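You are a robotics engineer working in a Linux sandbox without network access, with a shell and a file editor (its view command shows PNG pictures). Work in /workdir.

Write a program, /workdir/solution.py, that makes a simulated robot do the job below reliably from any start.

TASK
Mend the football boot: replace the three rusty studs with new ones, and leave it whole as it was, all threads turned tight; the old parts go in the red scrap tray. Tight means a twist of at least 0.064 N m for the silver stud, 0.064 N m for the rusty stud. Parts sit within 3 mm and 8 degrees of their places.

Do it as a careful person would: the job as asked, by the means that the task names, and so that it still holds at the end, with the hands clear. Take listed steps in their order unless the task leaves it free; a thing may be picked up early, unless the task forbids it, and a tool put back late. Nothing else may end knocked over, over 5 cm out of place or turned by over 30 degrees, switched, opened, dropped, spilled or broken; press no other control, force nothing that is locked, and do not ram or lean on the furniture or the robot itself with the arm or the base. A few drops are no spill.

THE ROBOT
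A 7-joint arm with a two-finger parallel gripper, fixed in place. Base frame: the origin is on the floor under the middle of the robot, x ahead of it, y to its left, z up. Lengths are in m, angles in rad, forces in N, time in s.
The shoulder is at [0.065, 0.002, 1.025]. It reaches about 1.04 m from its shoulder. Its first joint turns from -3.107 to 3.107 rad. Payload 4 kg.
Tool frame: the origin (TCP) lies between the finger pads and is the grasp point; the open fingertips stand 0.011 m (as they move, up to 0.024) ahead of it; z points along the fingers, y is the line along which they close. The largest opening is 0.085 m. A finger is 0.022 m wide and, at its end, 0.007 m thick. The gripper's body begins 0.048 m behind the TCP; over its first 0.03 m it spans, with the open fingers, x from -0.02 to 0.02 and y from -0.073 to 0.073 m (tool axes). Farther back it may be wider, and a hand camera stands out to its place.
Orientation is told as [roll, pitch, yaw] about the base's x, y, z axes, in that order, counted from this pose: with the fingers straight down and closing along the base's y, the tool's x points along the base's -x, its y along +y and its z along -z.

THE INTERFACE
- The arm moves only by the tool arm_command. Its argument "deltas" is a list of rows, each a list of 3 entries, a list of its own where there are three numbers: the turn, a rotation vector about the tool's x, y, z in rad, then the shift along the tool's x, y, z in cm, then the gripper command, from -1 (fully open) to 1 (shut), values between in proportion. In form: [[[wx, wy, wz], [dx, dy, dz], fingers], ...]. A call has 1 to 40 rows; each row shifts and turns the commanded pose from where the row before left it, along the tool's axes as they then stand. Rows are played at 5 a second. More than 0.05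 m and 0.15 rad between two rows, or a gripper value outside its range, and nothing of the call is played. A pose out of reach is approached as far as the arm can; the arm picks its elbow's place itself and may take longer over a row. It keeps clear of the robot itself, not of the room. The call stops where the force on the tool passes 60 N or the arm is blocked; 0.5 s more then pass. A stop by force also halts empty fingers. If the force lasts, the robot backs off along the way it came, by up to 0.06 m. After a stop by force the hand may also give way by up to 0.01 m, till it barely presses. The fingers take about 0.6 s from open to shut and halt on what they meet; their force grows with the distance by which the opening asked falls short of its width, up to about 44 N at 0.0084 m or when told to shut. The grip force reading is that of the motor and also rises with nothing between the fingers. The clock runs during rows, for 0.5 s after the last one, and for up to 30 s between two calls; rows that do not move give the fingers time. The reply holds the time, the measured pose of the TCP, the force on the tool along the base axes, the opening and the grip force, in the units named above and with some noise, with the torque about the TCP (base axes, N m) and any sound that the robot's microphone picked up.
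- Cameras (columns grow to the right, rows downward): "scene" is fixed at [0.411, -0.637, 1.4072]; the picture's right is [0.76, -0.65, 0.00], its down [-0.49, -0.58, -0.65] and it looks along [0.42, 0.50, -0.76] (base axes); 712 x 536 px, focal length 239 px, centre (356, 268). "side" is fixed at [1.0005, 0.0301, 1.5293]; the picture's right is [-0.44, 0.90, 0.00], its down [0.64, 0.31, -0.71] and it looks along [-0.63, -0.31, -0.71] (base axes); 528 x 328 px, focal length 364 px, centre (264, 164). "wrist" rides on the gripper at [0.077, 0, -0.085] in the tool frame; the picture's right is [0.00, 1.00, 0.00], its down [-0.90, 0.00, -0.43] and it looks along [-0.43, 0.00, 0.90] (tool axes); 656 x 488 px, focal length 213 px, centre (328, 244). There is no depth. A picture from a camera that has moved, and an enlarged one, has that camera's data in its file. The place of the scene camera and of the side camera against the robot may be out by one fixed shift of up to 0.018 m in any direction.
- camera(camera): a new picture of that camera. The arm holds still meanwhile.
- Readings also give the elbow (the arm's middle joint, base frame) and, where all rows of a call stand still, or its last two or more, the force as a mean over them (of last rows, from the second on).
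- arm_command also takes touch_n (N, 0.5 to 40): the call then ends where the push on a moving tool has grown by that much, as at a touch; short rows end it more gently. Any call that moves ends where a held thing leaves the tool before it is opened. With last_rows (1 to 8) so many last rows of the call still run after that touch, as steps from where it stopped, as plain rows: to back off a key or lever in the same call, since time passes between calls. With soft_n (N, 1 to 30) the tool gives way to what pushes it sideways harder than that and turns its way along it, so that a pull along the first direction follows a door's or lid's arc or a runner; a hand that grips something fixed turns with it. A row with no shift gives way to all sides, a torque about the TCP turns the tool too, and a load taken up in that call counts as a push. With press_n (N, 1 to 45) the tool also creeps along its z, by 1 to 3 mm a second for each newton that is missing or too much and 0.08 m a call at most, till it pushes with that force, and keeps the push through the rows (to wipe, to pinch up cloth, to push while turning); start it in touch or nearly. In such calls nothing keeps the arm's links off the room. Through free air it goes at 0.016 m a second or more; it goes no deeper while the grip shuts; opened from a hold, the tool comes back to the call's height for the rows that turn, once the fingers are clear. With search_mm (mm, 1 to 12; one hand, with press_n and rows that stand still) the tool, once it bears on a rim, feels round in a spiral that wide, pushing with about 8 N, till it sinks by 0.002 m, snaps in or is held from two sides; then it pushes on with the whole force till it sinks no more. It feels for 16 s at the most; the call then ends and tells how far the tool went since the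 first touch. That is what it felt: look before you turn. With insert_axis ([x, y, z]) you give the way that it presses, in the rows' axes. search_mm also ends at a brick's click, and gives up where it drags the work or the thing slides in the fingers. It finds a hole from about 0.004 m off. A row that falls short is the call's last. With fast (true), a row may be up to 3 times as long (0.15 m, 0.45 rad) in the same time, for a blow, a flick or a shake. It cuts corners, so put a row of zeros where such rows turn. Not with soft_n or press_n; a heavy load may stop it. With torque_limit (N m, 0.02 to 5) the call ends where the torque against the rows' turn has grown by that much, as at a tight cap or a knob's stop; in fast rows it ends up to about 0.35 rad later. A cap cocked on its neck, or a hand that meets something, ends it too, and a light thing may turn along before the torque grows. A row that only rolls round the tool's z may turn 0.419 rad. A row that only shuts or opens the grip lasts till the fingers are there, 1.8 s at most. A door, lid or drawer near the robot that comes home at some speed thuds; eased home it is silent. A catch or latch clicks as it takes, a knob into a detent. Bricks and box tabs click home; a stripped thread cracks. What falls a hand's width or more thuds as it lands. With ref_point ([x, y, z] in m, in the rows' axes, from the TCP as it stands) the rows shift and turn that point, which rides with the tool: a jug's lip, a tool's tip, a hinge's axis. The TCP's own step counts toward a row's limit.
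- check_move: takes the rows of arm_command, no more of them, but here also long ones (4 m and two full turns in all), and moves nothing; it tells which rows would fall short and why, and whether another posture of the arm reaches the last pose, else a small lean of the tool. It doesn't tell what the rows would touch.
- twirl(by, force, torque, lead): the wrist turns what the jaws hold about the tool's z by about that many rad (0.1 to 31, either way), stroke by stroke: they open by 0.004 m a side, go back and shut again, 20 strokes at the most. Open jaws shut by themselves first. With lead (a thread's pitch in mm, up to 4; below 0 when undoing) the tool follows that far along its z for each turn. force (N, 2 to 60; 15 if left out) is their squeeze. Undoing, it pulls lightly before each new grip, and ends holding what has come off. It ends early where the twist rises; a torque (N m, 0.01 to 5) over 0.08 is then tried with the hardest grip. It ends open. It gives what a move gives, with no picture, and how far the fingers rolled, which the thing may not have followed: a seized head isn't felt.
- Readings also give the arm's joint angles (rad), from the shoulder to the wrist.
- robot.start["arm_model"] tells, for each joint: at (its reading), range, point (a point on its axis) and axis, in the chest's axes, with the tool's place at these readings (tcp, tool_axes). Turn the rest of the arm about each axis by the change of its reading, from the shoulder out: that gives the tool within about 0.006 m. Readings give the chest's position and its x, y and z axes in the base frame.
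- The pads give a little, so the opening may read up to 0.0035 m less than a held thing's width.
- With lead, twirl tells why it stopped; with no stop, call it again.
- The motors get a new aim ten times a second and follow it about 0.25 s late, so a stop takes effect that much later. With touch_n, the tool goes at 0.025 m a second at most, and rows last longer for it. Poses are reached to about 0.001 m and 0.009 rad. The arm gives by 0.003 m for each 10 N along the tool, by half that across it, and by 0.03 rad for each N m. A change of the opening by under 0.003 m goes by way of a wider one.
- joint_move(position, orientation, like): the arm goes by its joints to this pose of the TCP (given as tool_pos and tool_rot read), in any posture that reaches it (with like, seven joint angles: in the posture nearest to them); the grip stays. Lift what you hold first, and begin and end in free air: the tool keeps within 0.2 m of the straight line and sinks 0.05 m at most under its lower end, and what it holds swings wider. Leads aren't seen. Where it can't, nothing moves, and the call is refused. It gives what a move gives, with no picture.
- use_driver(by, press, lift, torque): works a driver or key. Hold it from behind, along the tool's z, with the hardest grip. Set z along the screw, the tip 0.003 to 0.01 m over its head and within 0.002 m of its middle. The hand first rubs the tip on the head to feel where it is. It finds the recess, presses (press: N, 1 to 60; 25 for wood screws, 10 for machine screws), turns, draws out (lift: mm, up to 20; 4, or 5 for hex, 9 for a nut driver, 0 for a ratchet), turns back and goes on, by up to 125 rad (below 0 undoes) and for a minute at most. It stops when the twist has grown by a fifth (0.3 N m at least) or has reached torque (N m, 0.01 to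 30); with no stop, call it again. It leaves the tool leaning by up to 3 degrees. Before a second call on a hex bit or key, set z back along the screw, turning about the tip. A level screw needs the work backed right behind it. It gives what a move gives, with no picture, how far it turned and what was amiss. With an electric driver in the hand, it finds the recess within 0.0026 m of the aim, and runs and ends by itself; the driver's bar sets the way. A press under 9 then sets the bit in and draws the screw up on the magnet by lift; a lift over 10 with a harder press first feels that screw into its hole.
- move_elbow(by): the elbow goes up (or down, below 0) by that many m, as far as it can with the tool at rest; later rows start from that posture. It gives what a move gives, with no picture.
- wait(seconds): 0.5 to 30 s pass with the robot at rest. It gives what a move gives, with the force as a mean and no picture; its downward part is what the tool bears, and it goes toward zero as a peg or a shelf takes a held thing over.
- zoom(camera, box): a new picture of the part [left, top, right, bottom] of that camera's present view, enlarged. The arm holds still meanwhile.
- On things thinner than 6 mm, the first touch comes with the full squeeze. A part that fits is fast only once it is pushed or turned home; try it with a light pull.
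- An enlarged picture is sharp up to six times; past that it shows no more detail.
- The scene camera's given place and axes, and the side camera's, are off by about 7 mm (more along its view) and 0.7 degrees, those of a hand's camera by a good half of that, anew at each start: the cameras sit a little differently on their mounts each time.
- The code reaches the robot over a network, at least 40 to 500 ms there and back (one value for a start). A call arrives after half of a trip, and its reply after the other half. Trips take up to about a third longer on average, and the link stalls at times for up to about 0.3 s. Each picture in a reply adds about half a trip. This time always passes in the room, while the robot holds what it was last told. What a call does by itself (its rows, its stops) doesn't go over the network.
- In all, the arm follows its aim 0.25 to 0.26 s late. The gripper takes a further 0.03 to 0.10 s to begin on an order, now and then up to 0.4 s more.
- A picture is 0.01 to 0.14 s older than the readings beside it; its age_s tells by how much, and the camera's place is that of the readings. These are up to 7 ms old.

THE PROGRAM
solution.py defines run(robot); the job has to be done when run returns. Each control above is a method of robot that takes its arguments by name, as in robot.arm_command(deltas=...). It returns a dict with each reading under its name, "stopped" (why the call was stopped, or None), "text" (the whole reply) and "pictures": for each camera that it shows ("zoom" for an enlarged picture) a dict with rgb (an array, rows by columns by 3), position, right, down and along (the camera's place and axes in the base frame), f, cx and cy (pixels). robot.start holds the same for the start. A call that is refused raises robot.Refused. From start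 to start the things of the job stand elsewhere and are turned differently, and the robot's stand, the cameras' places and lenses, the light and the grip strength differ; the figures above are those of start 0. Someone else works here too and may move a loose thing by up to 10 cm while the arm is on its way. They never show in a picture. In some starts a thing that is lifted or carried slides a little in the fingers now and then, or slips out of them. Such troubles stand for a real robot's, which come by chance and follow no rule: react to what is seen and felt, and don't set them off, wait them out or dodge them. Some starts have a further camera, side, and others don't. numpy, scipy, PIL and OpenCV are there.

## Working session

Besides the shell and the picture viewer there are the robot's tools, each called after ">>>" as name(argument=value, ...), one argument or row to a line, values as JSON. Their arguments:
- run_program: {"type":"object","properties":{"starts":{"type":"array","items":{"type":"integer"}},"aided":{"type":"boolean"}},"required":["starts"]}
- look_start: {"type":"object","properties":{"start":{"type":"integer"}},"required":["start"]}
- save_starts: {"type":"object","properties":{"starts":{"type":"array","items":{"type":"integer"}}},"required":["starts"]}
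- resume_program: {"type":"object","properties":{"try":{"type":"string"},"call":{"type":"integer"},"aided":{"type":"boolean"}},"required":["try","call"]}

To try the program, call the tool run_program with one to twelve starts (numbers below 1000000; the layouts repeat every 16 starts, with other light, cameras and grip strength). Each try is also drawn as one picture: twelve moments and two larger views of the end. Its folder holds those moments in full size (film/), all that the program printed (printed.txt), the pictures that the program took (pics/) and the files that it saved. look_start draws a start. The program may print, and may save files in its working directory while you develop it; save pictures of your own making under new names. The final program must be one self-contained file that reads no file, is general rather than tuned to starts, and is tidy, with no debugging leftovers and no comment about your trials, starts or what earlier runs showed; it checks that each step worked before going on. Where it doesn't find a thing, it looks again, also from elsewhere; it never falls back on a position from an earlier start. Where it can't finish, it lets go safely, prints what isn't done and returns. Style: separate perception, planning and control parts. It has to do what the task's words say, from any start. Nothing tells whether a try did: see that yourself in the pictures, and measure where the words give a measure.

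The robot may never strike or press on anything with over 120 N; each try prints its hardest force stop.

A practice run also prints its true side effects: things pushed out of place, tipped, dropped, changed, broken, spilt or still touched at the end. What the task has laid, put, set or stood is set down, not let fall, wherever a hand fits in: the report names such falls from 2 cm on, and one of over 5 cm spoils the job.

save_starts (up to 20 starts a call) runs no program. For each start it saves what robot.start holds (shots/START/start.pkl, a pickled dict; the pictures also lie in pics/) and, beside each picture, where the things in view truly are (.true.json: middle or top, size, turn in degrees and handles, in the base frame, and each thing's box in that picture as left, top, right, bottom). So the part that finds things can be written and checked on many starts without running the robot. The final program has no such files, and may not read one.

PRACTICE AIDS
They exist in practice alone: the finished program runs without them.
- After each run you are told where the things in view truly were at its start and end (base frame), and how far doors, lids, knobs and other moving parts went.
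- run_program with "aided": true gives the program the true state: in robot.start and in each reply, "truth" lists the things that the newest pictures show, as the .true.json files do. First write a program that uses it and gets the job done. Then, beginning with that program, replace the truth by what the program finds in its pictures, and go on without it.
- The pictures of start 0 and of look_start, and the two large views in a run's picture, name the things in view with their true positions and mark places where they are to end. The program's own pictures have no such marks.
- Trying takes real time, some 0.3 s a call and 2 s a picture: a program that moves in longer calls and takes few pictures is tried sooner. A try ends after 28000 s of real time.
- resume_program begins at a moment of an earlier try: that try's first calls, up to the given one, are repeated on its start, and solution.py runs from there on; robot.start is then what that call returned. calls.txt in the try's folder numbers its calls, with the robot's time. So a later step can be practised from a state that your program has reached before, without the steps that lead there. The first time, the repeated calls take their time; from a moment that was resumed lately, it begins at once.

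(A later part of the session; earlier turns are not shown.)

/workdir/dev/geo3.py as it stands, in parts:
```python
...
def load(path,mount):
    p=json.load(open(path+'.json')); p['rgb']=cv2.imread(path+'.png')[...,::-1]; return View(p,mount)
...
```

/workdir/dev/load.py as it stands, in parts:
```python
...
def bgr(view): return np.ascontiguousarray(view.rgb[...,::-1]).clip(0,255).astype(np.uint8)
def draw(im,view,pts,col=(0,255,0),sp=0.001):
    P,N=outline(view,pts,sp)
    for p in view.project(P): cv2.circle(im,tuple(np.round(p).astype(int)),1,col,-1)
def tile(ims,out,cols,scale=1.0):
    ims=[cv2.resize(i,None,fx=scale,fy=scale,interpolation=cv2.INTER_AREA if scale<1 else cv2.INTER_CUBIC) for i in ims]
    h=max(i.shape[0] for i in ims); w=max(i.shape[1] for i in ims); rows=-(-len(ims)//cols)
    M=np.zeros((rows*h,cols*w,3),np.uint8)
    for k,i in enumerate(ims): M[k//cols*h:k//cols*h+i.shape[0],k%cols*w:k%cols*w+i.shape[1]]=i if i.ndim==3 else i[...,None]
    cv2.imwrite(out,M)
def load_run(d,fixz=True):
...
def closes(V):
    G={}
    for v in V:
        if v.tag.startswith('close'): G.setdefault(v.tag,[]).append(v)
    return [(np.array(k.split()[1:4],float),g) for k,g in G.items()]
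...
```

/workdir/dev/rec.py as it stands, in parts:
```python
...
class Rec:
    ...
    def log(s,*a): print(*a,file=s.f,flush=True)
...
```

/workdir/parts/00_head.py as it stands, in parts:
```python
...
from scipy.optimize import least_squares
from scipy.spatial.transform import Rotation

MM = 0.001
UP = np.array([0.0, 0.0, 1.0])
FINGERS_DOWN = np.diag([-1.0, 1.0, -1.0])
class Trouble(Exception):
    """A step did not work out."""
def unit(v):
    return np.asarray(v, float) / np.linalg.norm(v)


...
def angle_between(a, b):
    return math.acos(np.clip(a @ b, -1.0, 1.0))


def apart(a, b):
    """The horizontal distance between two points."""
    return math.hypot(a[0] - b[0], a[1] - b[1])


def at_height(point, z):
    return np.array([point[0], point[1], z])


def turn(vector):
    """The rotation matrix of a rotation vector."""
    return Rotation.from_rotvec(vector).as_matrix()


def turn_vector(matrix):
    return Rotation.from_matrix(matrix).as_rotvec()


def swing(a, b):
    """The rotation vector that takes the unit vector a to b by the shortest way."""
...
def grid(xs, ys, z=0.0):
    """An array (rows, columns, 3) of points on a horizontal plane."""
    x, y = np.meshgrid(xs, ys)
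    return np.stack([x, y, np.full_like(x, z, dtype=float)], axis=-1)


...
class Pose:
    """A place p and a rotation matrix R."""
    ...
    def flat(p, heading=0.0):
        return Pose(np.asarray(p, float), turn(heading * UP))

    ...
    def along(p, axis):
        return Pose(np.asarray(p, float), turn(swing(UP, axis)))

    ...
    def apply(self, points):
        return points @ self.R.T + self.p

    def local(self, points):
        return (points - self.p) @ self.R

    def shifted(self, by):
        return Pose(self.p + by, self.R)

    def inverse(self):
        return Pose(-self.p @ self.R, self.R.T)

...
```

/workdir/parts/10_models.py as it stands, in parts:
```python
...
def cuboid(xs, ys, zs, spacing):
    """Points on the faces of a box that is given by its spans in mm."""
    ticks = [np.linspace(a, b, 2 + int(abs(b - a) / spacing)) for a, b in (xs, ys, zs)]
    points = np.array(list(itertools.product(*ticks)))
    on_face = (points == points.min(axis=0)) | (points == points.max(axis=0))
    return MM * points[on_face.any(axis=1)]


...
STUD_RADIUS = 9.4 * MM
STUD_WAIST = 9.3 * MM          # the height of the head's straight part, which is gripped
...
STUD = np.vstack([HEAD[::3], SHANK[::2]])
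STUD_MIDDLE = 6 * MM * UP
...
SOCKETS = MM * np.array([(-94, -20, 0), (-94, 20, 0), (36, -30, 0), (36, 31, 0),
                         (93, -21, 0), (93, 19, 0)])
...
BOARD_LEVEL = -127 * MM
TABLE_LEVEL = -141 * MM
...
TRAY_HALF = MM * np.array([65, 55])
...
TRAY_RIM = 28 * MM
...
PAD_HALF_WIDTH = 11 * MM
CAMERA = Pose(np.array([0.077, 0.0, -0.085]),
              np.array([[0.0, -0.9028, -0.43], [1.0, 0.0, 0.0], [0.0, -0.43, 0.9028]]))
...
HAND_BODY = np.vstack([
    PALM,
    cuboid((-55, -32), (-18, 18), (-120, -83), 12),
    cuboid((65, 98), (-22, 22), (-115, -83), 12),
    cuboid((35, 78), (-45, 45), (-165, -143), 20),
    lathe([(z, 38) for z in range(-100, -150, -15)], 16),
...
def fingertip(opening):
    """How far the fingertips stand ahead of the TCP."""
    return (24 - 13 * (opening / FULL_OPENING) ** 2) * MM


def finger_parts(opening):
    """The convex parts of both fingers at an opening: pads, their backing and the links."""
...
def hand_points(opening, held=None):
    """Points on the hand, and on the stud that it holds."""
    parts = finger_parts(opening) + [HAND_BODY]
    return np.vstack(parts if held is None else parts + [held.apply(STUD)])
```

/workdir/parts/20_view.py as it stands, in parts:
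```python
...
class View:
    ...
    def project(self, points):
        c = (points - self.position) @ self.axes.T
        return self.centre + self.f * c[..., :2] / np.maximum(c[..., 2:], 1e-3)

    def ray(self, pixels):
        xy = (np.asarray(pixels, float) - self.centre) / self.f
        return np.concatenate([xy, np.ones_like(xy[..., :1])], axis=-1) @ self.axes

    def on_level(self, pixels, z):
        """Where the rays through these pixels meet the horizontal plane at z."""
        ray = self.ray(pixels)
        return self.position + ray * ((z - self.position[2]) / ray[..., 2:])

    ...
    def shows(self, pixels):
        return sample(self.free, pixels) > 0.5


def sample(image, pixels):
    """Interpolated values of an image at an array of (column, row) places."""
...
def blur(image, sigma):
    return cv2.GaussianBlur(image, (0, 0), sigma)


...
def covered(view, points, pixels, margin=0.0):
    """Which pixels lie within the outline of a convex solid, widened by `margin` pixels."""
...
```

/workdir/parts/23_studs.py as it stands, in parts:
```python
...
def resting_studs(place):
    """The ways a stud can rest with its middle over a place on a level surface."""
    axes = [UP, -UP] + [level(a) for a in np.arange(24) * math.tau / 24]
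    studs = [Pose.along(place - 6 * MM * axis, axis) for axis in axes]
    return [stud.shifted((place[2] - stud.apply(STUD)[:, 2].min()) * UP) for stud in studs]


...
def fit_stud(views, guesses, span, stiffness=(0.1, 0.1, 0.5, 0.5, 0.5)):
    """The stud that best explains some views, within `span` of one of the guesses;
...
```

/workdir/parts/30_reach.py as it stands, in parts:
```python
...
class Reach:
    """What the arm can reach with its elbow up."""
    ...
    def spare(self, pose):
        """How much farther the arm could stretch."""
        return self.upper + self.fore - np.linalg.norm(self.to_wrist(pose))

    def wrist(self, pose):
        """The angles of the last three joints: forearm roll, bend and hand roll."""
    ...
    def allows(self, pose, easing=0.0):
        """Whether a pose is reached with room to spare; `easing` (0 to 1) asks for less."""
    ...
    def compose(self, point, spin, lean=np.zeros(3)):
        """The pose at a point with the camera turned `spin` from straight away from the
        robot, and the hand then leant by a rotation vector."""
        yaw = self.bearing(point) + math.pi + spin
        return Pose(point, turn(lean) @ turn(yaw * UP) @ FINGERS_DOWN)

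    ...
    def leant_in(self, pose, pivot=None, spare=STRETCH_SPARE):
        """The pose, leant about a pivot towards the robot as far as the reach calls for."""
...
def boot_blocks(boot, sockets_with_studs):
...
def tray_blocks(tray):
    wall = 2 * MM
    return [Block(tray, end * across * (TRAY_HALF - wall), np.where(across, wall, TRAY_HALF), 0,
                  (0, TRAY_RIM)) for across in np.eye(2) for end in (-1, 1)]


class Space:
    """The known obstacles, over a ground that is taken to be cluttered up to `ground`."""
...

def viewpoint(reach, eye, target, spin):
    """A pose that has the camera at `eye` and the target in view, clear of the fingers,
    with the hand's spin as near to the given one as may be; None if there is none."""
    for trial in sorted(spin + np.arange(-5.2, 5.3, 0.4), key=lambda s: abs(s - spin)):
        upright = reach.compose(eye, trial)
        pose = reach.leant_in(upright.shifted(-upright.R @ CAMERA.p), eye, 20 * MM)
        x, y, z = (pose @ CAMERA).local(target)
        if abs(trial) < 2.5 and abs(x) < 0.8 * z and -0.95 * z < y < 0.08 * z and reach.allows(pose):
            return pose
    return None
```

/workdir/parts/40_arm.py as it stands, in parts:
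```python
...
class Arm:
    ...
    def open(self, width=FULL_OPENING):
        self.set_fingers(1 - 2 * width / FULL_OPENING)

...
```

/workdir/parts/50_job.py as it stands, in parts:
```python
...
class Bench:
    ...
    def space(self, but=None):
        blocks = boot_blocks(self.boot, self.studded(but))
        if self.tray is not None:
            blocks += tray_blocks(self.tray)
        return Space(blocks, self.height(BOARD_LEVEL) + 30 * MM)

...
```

```bash
cd /workdir; cat > parts/22_tray.py <<'E'
# ======================================================================================
# Perception: the tray and the ground
# ======================================================================================

def redness(rgb):
    others = rgb[..., 1:].max(axis=-1)
    return (rgb[..., 0] - others) / (rgb[..., 0] + others + 10)


def red_patches(view, board_z):
    """Red areas that may be the tray or part of it, the largest first.  Each comes as the
    pose that the tray would have, and whether it has the tray's full size."""
    red = (redness(blur(view.rgb, 0.8)) > 0.3).astype(np.uint8)
    patches = []
    for contour in cv2.findContours(red, cv2.RETR_EXTERNAL, cv2.CHAIN_APPROX_NONE)[0]:
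        if len(contour) < 40 or view.ray(contour[:, 0])[:, 2].max() > -0.25:
            continue
        rim = (view.on_level(contour[:, 0], board_z + TRAY_RIM)[:, :2] / MM).astype(np.float32)
        area = cv2.contourArea(rim) * MM ** 2 / (4 * TRAY_HALF.prod())
        middle, size, degrees = cv2.minAreaRect(rim)
        heading = math.radians(degrees + 90 * (size[1] > size[0]))
        whole = np.abs(np.sort(size)[::-1] * MM - 2 * TRAY_HALF).max() < 9 * MM
        if 0.3 < area < 2.0:
            patches.append((area, Pose.flat(at_height(np.multiply(middle, MM), board_z), heading), whole))
    return [patch[1:] for patch in sorted(patches, key=lambda patch: -patch[0])]


def in_tray(tray, point):
    return bool((np.abs(tray.local(point)[:2]) < TRAY_HALF).all())


def tray_is_there(view, tray):
    """Whether the picture is red all round inside the place where the tray's rim should be."""
    inside = cuboid((-56, 56), (-46, 46), (20, 20), 6)
    pixels = view.project(tray.apply(inside[(np.abs(inside[:, :2]) > [0.05, 0.04]).any(axis=1)]))
    pixels = pixels[view.shows(pixels)]
    return len(pixels) > 20 and (redness(sample(view.rgb, pixels)) > 0.28).mean() > 0.9


def tint(view, points):
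    """The colour at these points without its brightness; NaN where they are not in view."""
    pixels = view.project(points)
    colour = -np.diff(np.log(sample(blur(view.rgb, 1.5), pixels) + 10), axis=-1)
    return np.where(view.shows(pixels)[..., None], colour, np.nan)


def other_surfaces(views, stud, ground_z):
    """Points around a stud where the ground has another colour than just beside it, and
    so may be a step higher."""
    middle = at_height(stud.apply(STUD_MIDDLE), ground_z)
    steps = np.arange(-60, 61, 2) * MM
    points = (middle + grid(steps, steps)).reshape(-1, 3)
    tints = np.array([tint(view, points) for view in views])
    for view, colours in zip(views, tints):
        colours[covered(view, stud.apply(STUD), view.project(points), 4.0)] = np.nan
    seen = np.isfinite(tints[..., 0])
    beside = seen & (np.linalg.norm(points - middle, axis=1) < 14 * MM)
    if not beside.any():
        return np.empty((0, 3))
    alike = np.linalg.norm(tints - np.median(tints[beside], axis=0), axis=-1) < 0.14
    other = (seen.any(axis=0) & ~alike.any(axis=0)).reshape(len(steps), -1)
    return points[ndimage.binary_opening(other).ravel()]


def open_places(views, boot):
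    """Places on the board that the boot stands on with nothing else within 3.5 cm."""
    points = boot.apply(grid(np.arange(-0.4, 0.4, 0.004), np.arange(-0.25, 0.25, 0.004), BOARD_LEVEL))
    tints = np.array([tint(view, points) for view in views])
    seen = np.isfinite(tints[..., 0])
    from_plate = (np.abs(boot.local(points)[..., :2]) - [0.14, 0.06]).max(axis=-1)
    wood = np.median(tints[seen & (from_plate > 0.01) & (from_plate < 0.04)], axis=0)
    plain = (np.linalg.norm(tints - wood, axis=-1) < 0.12).any(axis=0)
    room = ndimage.distance_transform_edt(np.pad(plain, 1))[1:-1, 1:-1] * 0.004
    return points[::6, ::6][room[::6, ::6] > 0.035]


E
cat > parts/32_grasp.py <<'E'
# ======================================================================================
# Planning: taking studs up and putting them down
# ======================================================================================

APPROACH_OPENING = 30 * MM
HOVER = 32 * MM
GRIP_LINE = np.linspace(0.5 * MM, STUD_WAIST - 0.5 * MM, 12)[:, None] * UP
SOCKET_LEAN = 0.3              # the most that the hand may lean when it sets a stud in
STANDING_LEAN = 0.8            # and when it stands one up on the board


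def slant(held):
    """The angle by which the hand leans when the stud that it holds is upright."""
    return angle_between(held.axis, -UP)


def hovering(reach, pose, direction, height=HOVER):
    return reach.leant_in(pose.shifted(height * direction))


def grasp_axes(stud):
    """The hand's orientations that close the fingers across a stud's axis."""
    on_end = abs(stud.axis[2]) > 0.9
    across = stud.R[:, 0] if on_end else unit(np.cross(UP, stud.axis))
    rolls = (np.arange(24) * math.tau / 24 if on_end
             else np.add.outer([0, math.pi], [0, -0.08, 0.08, -0.16, 0.16]).ravel())
    leans = np.outer([-1, 1], [0.03, 0.06, 0.1, 0.15, 0.2, 0.28, 0.4, 0.55, 0.7, 0.8, 0.9]).ravel()
    for roll in rolls:
        y = turn(roll * stud.axis) @ across
        for lean in (0.0, *leans):
            z = turn(lean * y) @ unit(y[2] * y - UP)
            yield np.column_stack([np.cross(y, z), y, z])


def handling_cost(stud, R, to_be_fitted):
    """How much work is left after a stud has been taken up with this orientation."""
    lean, angle = angle_between(R[:, 2], -UP), angle_between(R[:, 2], -stud.axis)
    if not to_be_fitted:
        return lean
    if angle < STANDING_LEAN:
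        return angle + 0.6 * (angle > SOCKET_LEAN)
    to_lay_down = abs(angle - math.pi / 2)
    return 3.0 + 0.5 * lean + to_lay_down + 3.0 * (to_lay_down > STANDING_LEAN)


def plan_grasp(reach, space, stud, steps, to_be_fitted, failed=()):
    """The best pose to take up a stud from.  `steps` are points at the tops of low steps
    that may or may not be in the way; `failed` are poses that have been tried in vain."""
    ground = stud.apply(STUD)[:, 2].min()
    tip = fingertip(2 * STUD_RADIUS)
    body = hand_points(APPROACH_OPENING)
    pads = np.vstack([finger_parts(2 * STUD_RADIUS)[k] for k in (0, 4)]
                     + [body[body[:, 2] > -15 * MM]])
    line = stud.apply(GRIP_LINE)
    options = []
    for R in grasp_axes(stud):
        central = Pose(line.mean(axis=0) - tip * R[:, 2], R)
        if not reach.allows(central, 1.0):
            continue
        effort = handling_cost(stud, R, to_be_fitted) + 0.03 * abs(reach.wrist(central)[2])
        lowest = central.apply(pads)[:, 2].min()
        for depth, aside in itertools.product((1.5, 3, 4.5, 6.5), (0, -3, 3, -6, 6)):
            shift = R @ [aside * MM, 0, depth * MM]
            pose = central.shifted(shift)
            x, _, z = pose.local(line).T
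            overlap = ((np.abs(x) < PAD_HALF_WIDTH) & (z < tip)).mean()
            if lowest + shift[2] > ground + 1.8 * MM and overlap > 0.6:
                options.append((effort + 0.025 * abs(aside) + 0.5 * (1 - overlap)
                                + 0.03 * abs(depth - 4.5), pose))
    tree = cKDTree(steps[:, :2]) if len(steps) else None
    best_cost, best = math.inf, None
    for cost, pose in sorted(options, key=lambda option: option[0]):
        if cost >= best_cost:
            break
        if tree is not None:
            points = pose.apply(pads)
            low = points[points[:, 2] < steps[0, 2] + 1 * MM, :2]
            gap = tree.query(low)[0].min(initial=1.0)
            cost += 0.12 * max(0.0, 6 - gap / MM) + 2.5 * (gap < 2 * MM)
        cost += sum(4 * max(0.0, 1 - np.linalg.norm(turn_vector(pose.R.T @ other.R)) / 0.5)
                    for other in failed)
        above = hovering(reach, pose, -pose.axis)
        if cost >= best_cost or not (reach.allows(pose) and reach.allows(above, 0.5)):
            continue
        clearance = space.clearance([pose, pose.shifted(-HOVER / 2 * pose.axis), above], body)
        cost += 0.06 * max(0.0, 10 - clearance / MM)
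        if clearance > 1.5 * MM and cost < best_cost and pose.apply(HAND_BODY)[:, 2].min() > space.ground:
            best_cost, best = cost, pose
    if best is None:
        raise Trouble("a stud lies where the hand can't get at it")
    return best


def resting_pose(reach, held, attitude, heading, place):
    """The hand's pose that sets the held stud down on a place: "upright", "lying" or
    "as held".  The heading turns the hand about the vertical."""
    axis = FINGERS_DOWN @ held.axis
    wanted = {"upright": UP, "as held": axis, "lying": unit(axis * [1, 1, 0] + [1e-6, 0, 0])}[attitude]
    pose = Pose(np.zeros(3), turn(heading * UP) @ turn(swing(axis, wanted)) @ FINGERS_DOWN)
    stud = pose @ held
    foot = at_height(stud.apply(STUD_MIDDLE), stud.apply(STUD)[:, 2].min())
    return reach.leant_in(pose.shifted(place - foot), place)


def plan_placement(reach, space, hand, held, attitude, places, most_tilt):
    """The best of the ways to set the held stud down on one of the places, which are given
    in order of preference; returns the place and the hand's heading, or None."""
    body = hand_points(APPROACH_OPENING)
    spin = reach.wrist(hand)[2]
    best_cost, best = math.inf, None
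    for rank, place in enumerate(places):
        for heading in np.arange(24) * math.tau / 24:
            if 0.02 * rank >= best_cost:
                return best
            pose = resting_pose(reach, held, attitude, heading, place)
            above = hovering(reach, pose, UP)
            stud = pose @ held
            tilt = {"upright": angle_between(stud.axis, UP), "lying": abs(stud.axis[2]),
                    "as held": angle_between(pose.axis, -UP)}[attitude]
            roll = reach.wrist(pose)[2]
            cost = 0.02 * rank + 10 * tilt + 0.1 * abs(roll) + 0.03 * abs(roll - spin)
            if (tilt > most_tilt or cost >= best_cost or not reach.allows(pose)
                    or not reach.allows(above, 0.5)
                    or pose.apply(HAND_BODY)[:, 2].min() < max(space.ground - 15 * MM, place[2] + 15 * MM)):
                continue
            poses = [pose, above]
            if attitude == "lying":
                again = steep_grasp(stud)
                if not all(reach.allows(p) for p in (again, again.shifted(-HOVER * again.axis))):
                    continue
                poses.append(again)
            clearance = space.clearance(poses, body)
            cost += 0.05 * max(0.0, 20 - clearance / MM)
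            if clearance > 2 * MM and cost < best_cost:
                best_cost, best = cost, (place, heading)
    return best


def steep_grasp(stud):
    """The hand's pose that takes up a lying stud so that it can be stood on its shank."""
    z = unit(-1.2 * stud.axis - UP)
    y = unit(np.cross(z, UP))
    return Pose(stud.p - 18 * MM * z, np.column_stack([np.cross(y, z), y, z]))


E
python3 - <<'E'
s=open('parts/00_head.py').read().replace("from scipy.spatial.transform","from scipy.spatial import cKDTree\nfrom scipy.spatial.transform"); open('parts/00_head.py','w').write(s)
s=open('parts/30_reach.py').read()
s=s.replace('''def viewpoint(reach, eye, target, spin):''','''def viewpoint(reach, eye, target, spin, lean=np.zeros(3)):''').replace('''        upright = reach.compose(eye, trial)
        pose = reach.leant_in(upright.shifted(-upright.R @ CAMERA.p), eye, 20 * MM)''','''        pose = reach.compose(eye, trial, lean)
        pose = reach.leant_in(pose.shifted(-pose.R @ CAMERA.p), eye, 20 * MM)''')
open('parts/30_reach.py','w').write(s)
E
cat > dev/t9.py <<'E'
exec(open('dev/load.py').read())
st=pickle.load(open('shots/13/start.pkl','rb')); R=Reach(st); ims=[]
for d in sorted(glob.glob('runs/013*')):
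    boot,V=load_run(d[5:]); bz=0.754
    tr=[(t,w) for v in V if v.tag=='wide' for t,w in red_patches(v,bz)]
    tray=[t for t,w in tr if w][0]
    places=open_places([v for v in V if v.tag=='survey'],boot)
    print(d[9:],'tray',[(np.round(boot.local(t.p)[:2]*1000).tolist(),int(w)) for t,w in tr],len(places))
    for c,g in closes(V):
        g=g[:3]
        G=[s for z in (TABLE_LEVEL,BOARD_LEVEL) for s in resting_studs(at_height(c,0.881+z))]
        stud,sc=fit_stud(g,G,2*MM)
        stud=Pose.along(stud.p,UP if stud.axis[2]>.9 else unit(stud.axis*[1,1,0]))
        gz=stud.apply(STUD)[:,2].min(); steps=other_surfaces(g,stud,gz); steps[:,2]=0.755 if gz<0.747 else 0.764
        sp=Space(boot_blocks(boot,range(6))+tray_blocks(tray),0.784); t=time.time()
        try: p=plan_grasp(R,sp,stud,steps,True)
        except Trouble as e: print('   ',c,e); continue
        held=p.inverse()@stud; t=time.time()-t
        o=f"    {np.round(boot.local(c)[:2]*1000)} steps {len(steps)} lean {angle_between(p.axis,-UP):.2f} held {(held.p*1000).round(1)} q {np.round(R.wrist(p),2)} clear {sp.clearance([p],hand_points(0.03))*1000:.0f} spare {R.spare(p)*1000:.0f} {t:.1f}s"
        sp=Space(boot_blocks(boot,[0,1,5]),0.784)
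        t=time.time()
        if slant(held)<SOCKET_LEAN: o+=' sockets '+str([plan_placement(R,sp,p,held,'upright',[boot.apply(SOCKETS[k])],0.05) is not None for k in (2,3,4)])
        else:
            pl=sorted(places,key=lambda q:apart(q,c)); r=plan_placement(R,sp,p,held,'lying',pl,0.05); o+=f' lay {boot.local(r[0])[:2]} {time.time()-t:.1f}s'
        print(o)
        if len(steps) and len(ims)<16:
            v=g[0]; im=bgr(v)
            for q in v.project(steps*[1,1,0]+[0,0,gz]): cv2.circle(im,tuple(q.astype(int)),1,(0,0,255),-1)
            for k in (0,4):
                f=finger_parts(0.03)[k]; f=f[f[:,2]>f[:,2].max()-1e-4]; draw(im,v,p.apply(f),(0,255,0),0.0005)
            ims.append(im)
tile(ims,'v/a.png',4,0.6)
E
python3 dev/t9.py
```

```text
start32 tray [([-255.0, -22.0], 1), ([-255.0, -17.0], 1), ([-246.0, -18.0], 0), ([-245.0, -35.0], 0)] 80
    [120. -96.] steps 312 lean 0.06 held [ 0.3  0.  23.5] q [ 0.06  0.75 -2.38] clear 10 spare 201 3.0s sockets [True, True, True]
    [-32.  98.] steps 1717 lean 0.03 held [-0.1  0.  23.5] q [ 0.    1.46 -0.08] clear 3 spare 8 9.8s sockets [True, True, True]
    [245.  89.] steps 492 lean 0.10 held [-0.5  0.  23.5] q [0.   1.36 0.03] clear 30 spare 11 0.4s sockets [True, True, True]
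start33 tray [([-255.0, -22.0], 1), ([-254.0, -17.0], 1), ([-245.0, -17.0], 0), ([-237.0, -35.0], 0), ([-245.0, -22.0], 0)] 90
    [370. -26.] steps 1398 lean 0.00 held [-6.   0.  23.5] q [ 0.    1.08 -0.91] clear 30 spare 88 1.4s sockets [True, True, True]
    [339.  21.] steps 900 lean 0.00 held [ 0.   0.  23.5] q [ 0.    1.16 -0.99] clear 30 spare 71 0.8s sockets [True, True, True]
    [194.  47.] steps 143 lean 0.00 held [-0.  -0.  23.5] q [0.   1.02 0.1 ] clear 18 spare 113 0.8s sockets [True, True, True]
start34 tray [([-254.0, -21.0], 1), ([-254.0, -17.0], 1), ([-244.0, -17.0], 0), ([-245.0, -27.0], 0)] 94
    [-69. 119.] steps 1433 lean 0.00 held [ 6.  -0.  23.5] q [ 0.    1.25 -0.13] clear 22 spare 48 0.9s sockets [True, True, True]
    [409.  15.] steps 689 lean 0.00 held [ 0.  -0.  23.5] q [0.   1.29 0.07] clear 30 spare 34 0.8s sockets [True, True, True]
    [  69. -127.] steps 344 lean 0.00 held [ 0.  -0.  23.5] q [ 0.    0.6  -0.67] clear 11 spare 289 0.9s sockets [True, True, True]
start35 tray [([-255.0, -22.0], 1), ([-255.0, -17.0], 1), ([-246.0, -17.0], 0), ([-237.0, -40.0], 0), ([-241.0, -47.0], 0)] 85
    [384. -84.] steps 939 lean 0.00 held [ 0.  -0.  23.5] q [ 0.    0.79 -0.71] clear 30 spare 189 0.9s sockets [True, True, True]
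    [256.  57.] steps 16 lean 0.00 held [ 0.   0.  23.5] q [0.   1.01 0.03] clear 30 spare 116 0.8s sockets [True, True, True]
    [166.  96.] steps 572 lean 0.00 held [ 0.   0.  23.5] q [ 0.    1.07 -0.12] clear 23 spare 97 0.8s sockets [True, True, True]
start37 tray [([-255.0, -22.0], 1), ([-255.0, -17.0], 1), ([-245.0, -16.0], 0), ([-245.0, -21.0], 0)] 85
    [ 15. 100.] steps 1478 lean 0.20 held [ 6.9 -0.  23.4] q [0.03 1.3  0.13] clear 13 spare 85 5.0s sockets [True, True, True]
    [374.  67.] steps 1321 lean 0.00 held [-7.6  0.  18.9] q [ 0.    1.35 -0.86] clear 30 spare 24 0.4s lay [0.32  0.062] 0.3s
    [ 123. -119.] steps 406 lean 0.00 held [ 0.   0.  23.5] q [ 0.    0.54 -0.03] clear 20 spare 317 0.8s sockets [True, True, True]
start38 tray [([-255.0, -21.0], 1), ([-255.0, -17.0], 1), ([-246.0, -17.0], 0), ([-236.0, -43.0], 0), ([-245.0, -43.0], 0)] 97
    [395.  36.] steps 1043 lean 0.00 held [ 6.   0.  23.5] q [0.   1.1  0.27] clear 30 spare 80 1.7s sockets [True, True, True]
    [428.  -9.] steps 217 lean 0.80 held [-2.8  0.  22.2] q [ 0.85  1.22 -2.19] clear 30 spare 98 0.5s lay [ 0.32 -0.01] 0.3s
    [60. 86.] steps 1369 lean 0.28 held [ 1.3  0.  23.3] q [ 0.    1.64 -0.  ] clear 15 spare 23 9.3s sockets [True, True, True]
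start41 tray [([-255.0, -21.0], 1), ([-255.0, -17.0], 1), ([-244.0, -17.0], 0), ([-237.0, -36.0], 0)] 88
    [250.  83.] steps 23 lean 0.10 held [-0.5  0.  23.5] q [0.   1.33 0.04] clear 30 spare 15 0.4s sockets [True, True, True]
    [394.   2.] steps 785 lean 0.03 held [-0.1  0.  23.5] q [ 0.01  1.43 -0.27] clear 30 spare 10 0.7s sockets [True, True, True]
    [373. -95.] steps 1248 lean 0.00 held [-3.   0.  23.5] q [ 0.    1.06 -1.  ] clear 30 spare 92 1.0s sockets [True, True, True]
start44 tray [([29.0, 128.0], 0), ([38.0, 128.0], 1), ([48.0, 129.0], 0), ([55.0, 97.0], 0)] 137
    [ -63. -124.] steps 397 lean 0.00 held [ 0.   0.  23.5] q [0.   0.43 0.93] clear 23 spare 368 1.4s sockets [True, True, True]
    [ 227. -112.] steps 286 lean 0.00 held [ 0.   0.  23.5] q [0.   0.61 0.07] clear 30 spare 284 0.8s sockets [True, True, True]
    [314.  64.] steps 337 lean 0.00 held [ 0.   0.  23.5] q [0.   1.09 0.03] clear 30 spare 91 0.7s sockets [True, True, True]
start45 tray [([-255.0, -25.0], 1), ([-256.0, -17.0], 1), ([-245.0, -17.0], 0)] 80
    [  84. -120.] steps 109 lean 0.00 held [ 0.   0.  23.5] q [ 0.   0.9 -0.6] clear 12 spare 159 0.9s sockets [True, True, True]
    [ 227. -128.] steps 524 lean 0.00 held [ 0.   0.  23.5] q [ 0.    0.99 -0.1 ] clear 30 spare 124 0.9s sockets [True, True, True]
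    [308. -65.] steps 393 lean 0.00 held [-6.   0.  23.5] q [ 0.    1.34 -1.07] clear 30 spare 29 1.3s sockets [True, True, True]
start46 tray [([-255.0, -21.0], 1), ([-254.0, -16.0], 1), ([-244.0, -17.0], 0)] 83
    [307. -65.] steps 464 lean 0.00 held [-6.   0.  23.5] q [ 0.    1.02 -0.92] clear 30 spare 115 1.6s sockets [True, True, True]
    [279.  84.] steps 62 lean 0.06 held [-0.3  0.  23.5] q [0.   1.44 0.01] clear 30 spare 7 0.4s sockets [True, True, True]
    [351.  41.] steps 1011 lean 0.03 held [ 2.9  0.  23.5] q [ 0.03  1.47 -1.21] clear 30 spare 9 0.6s sockets [True, True, True]
```

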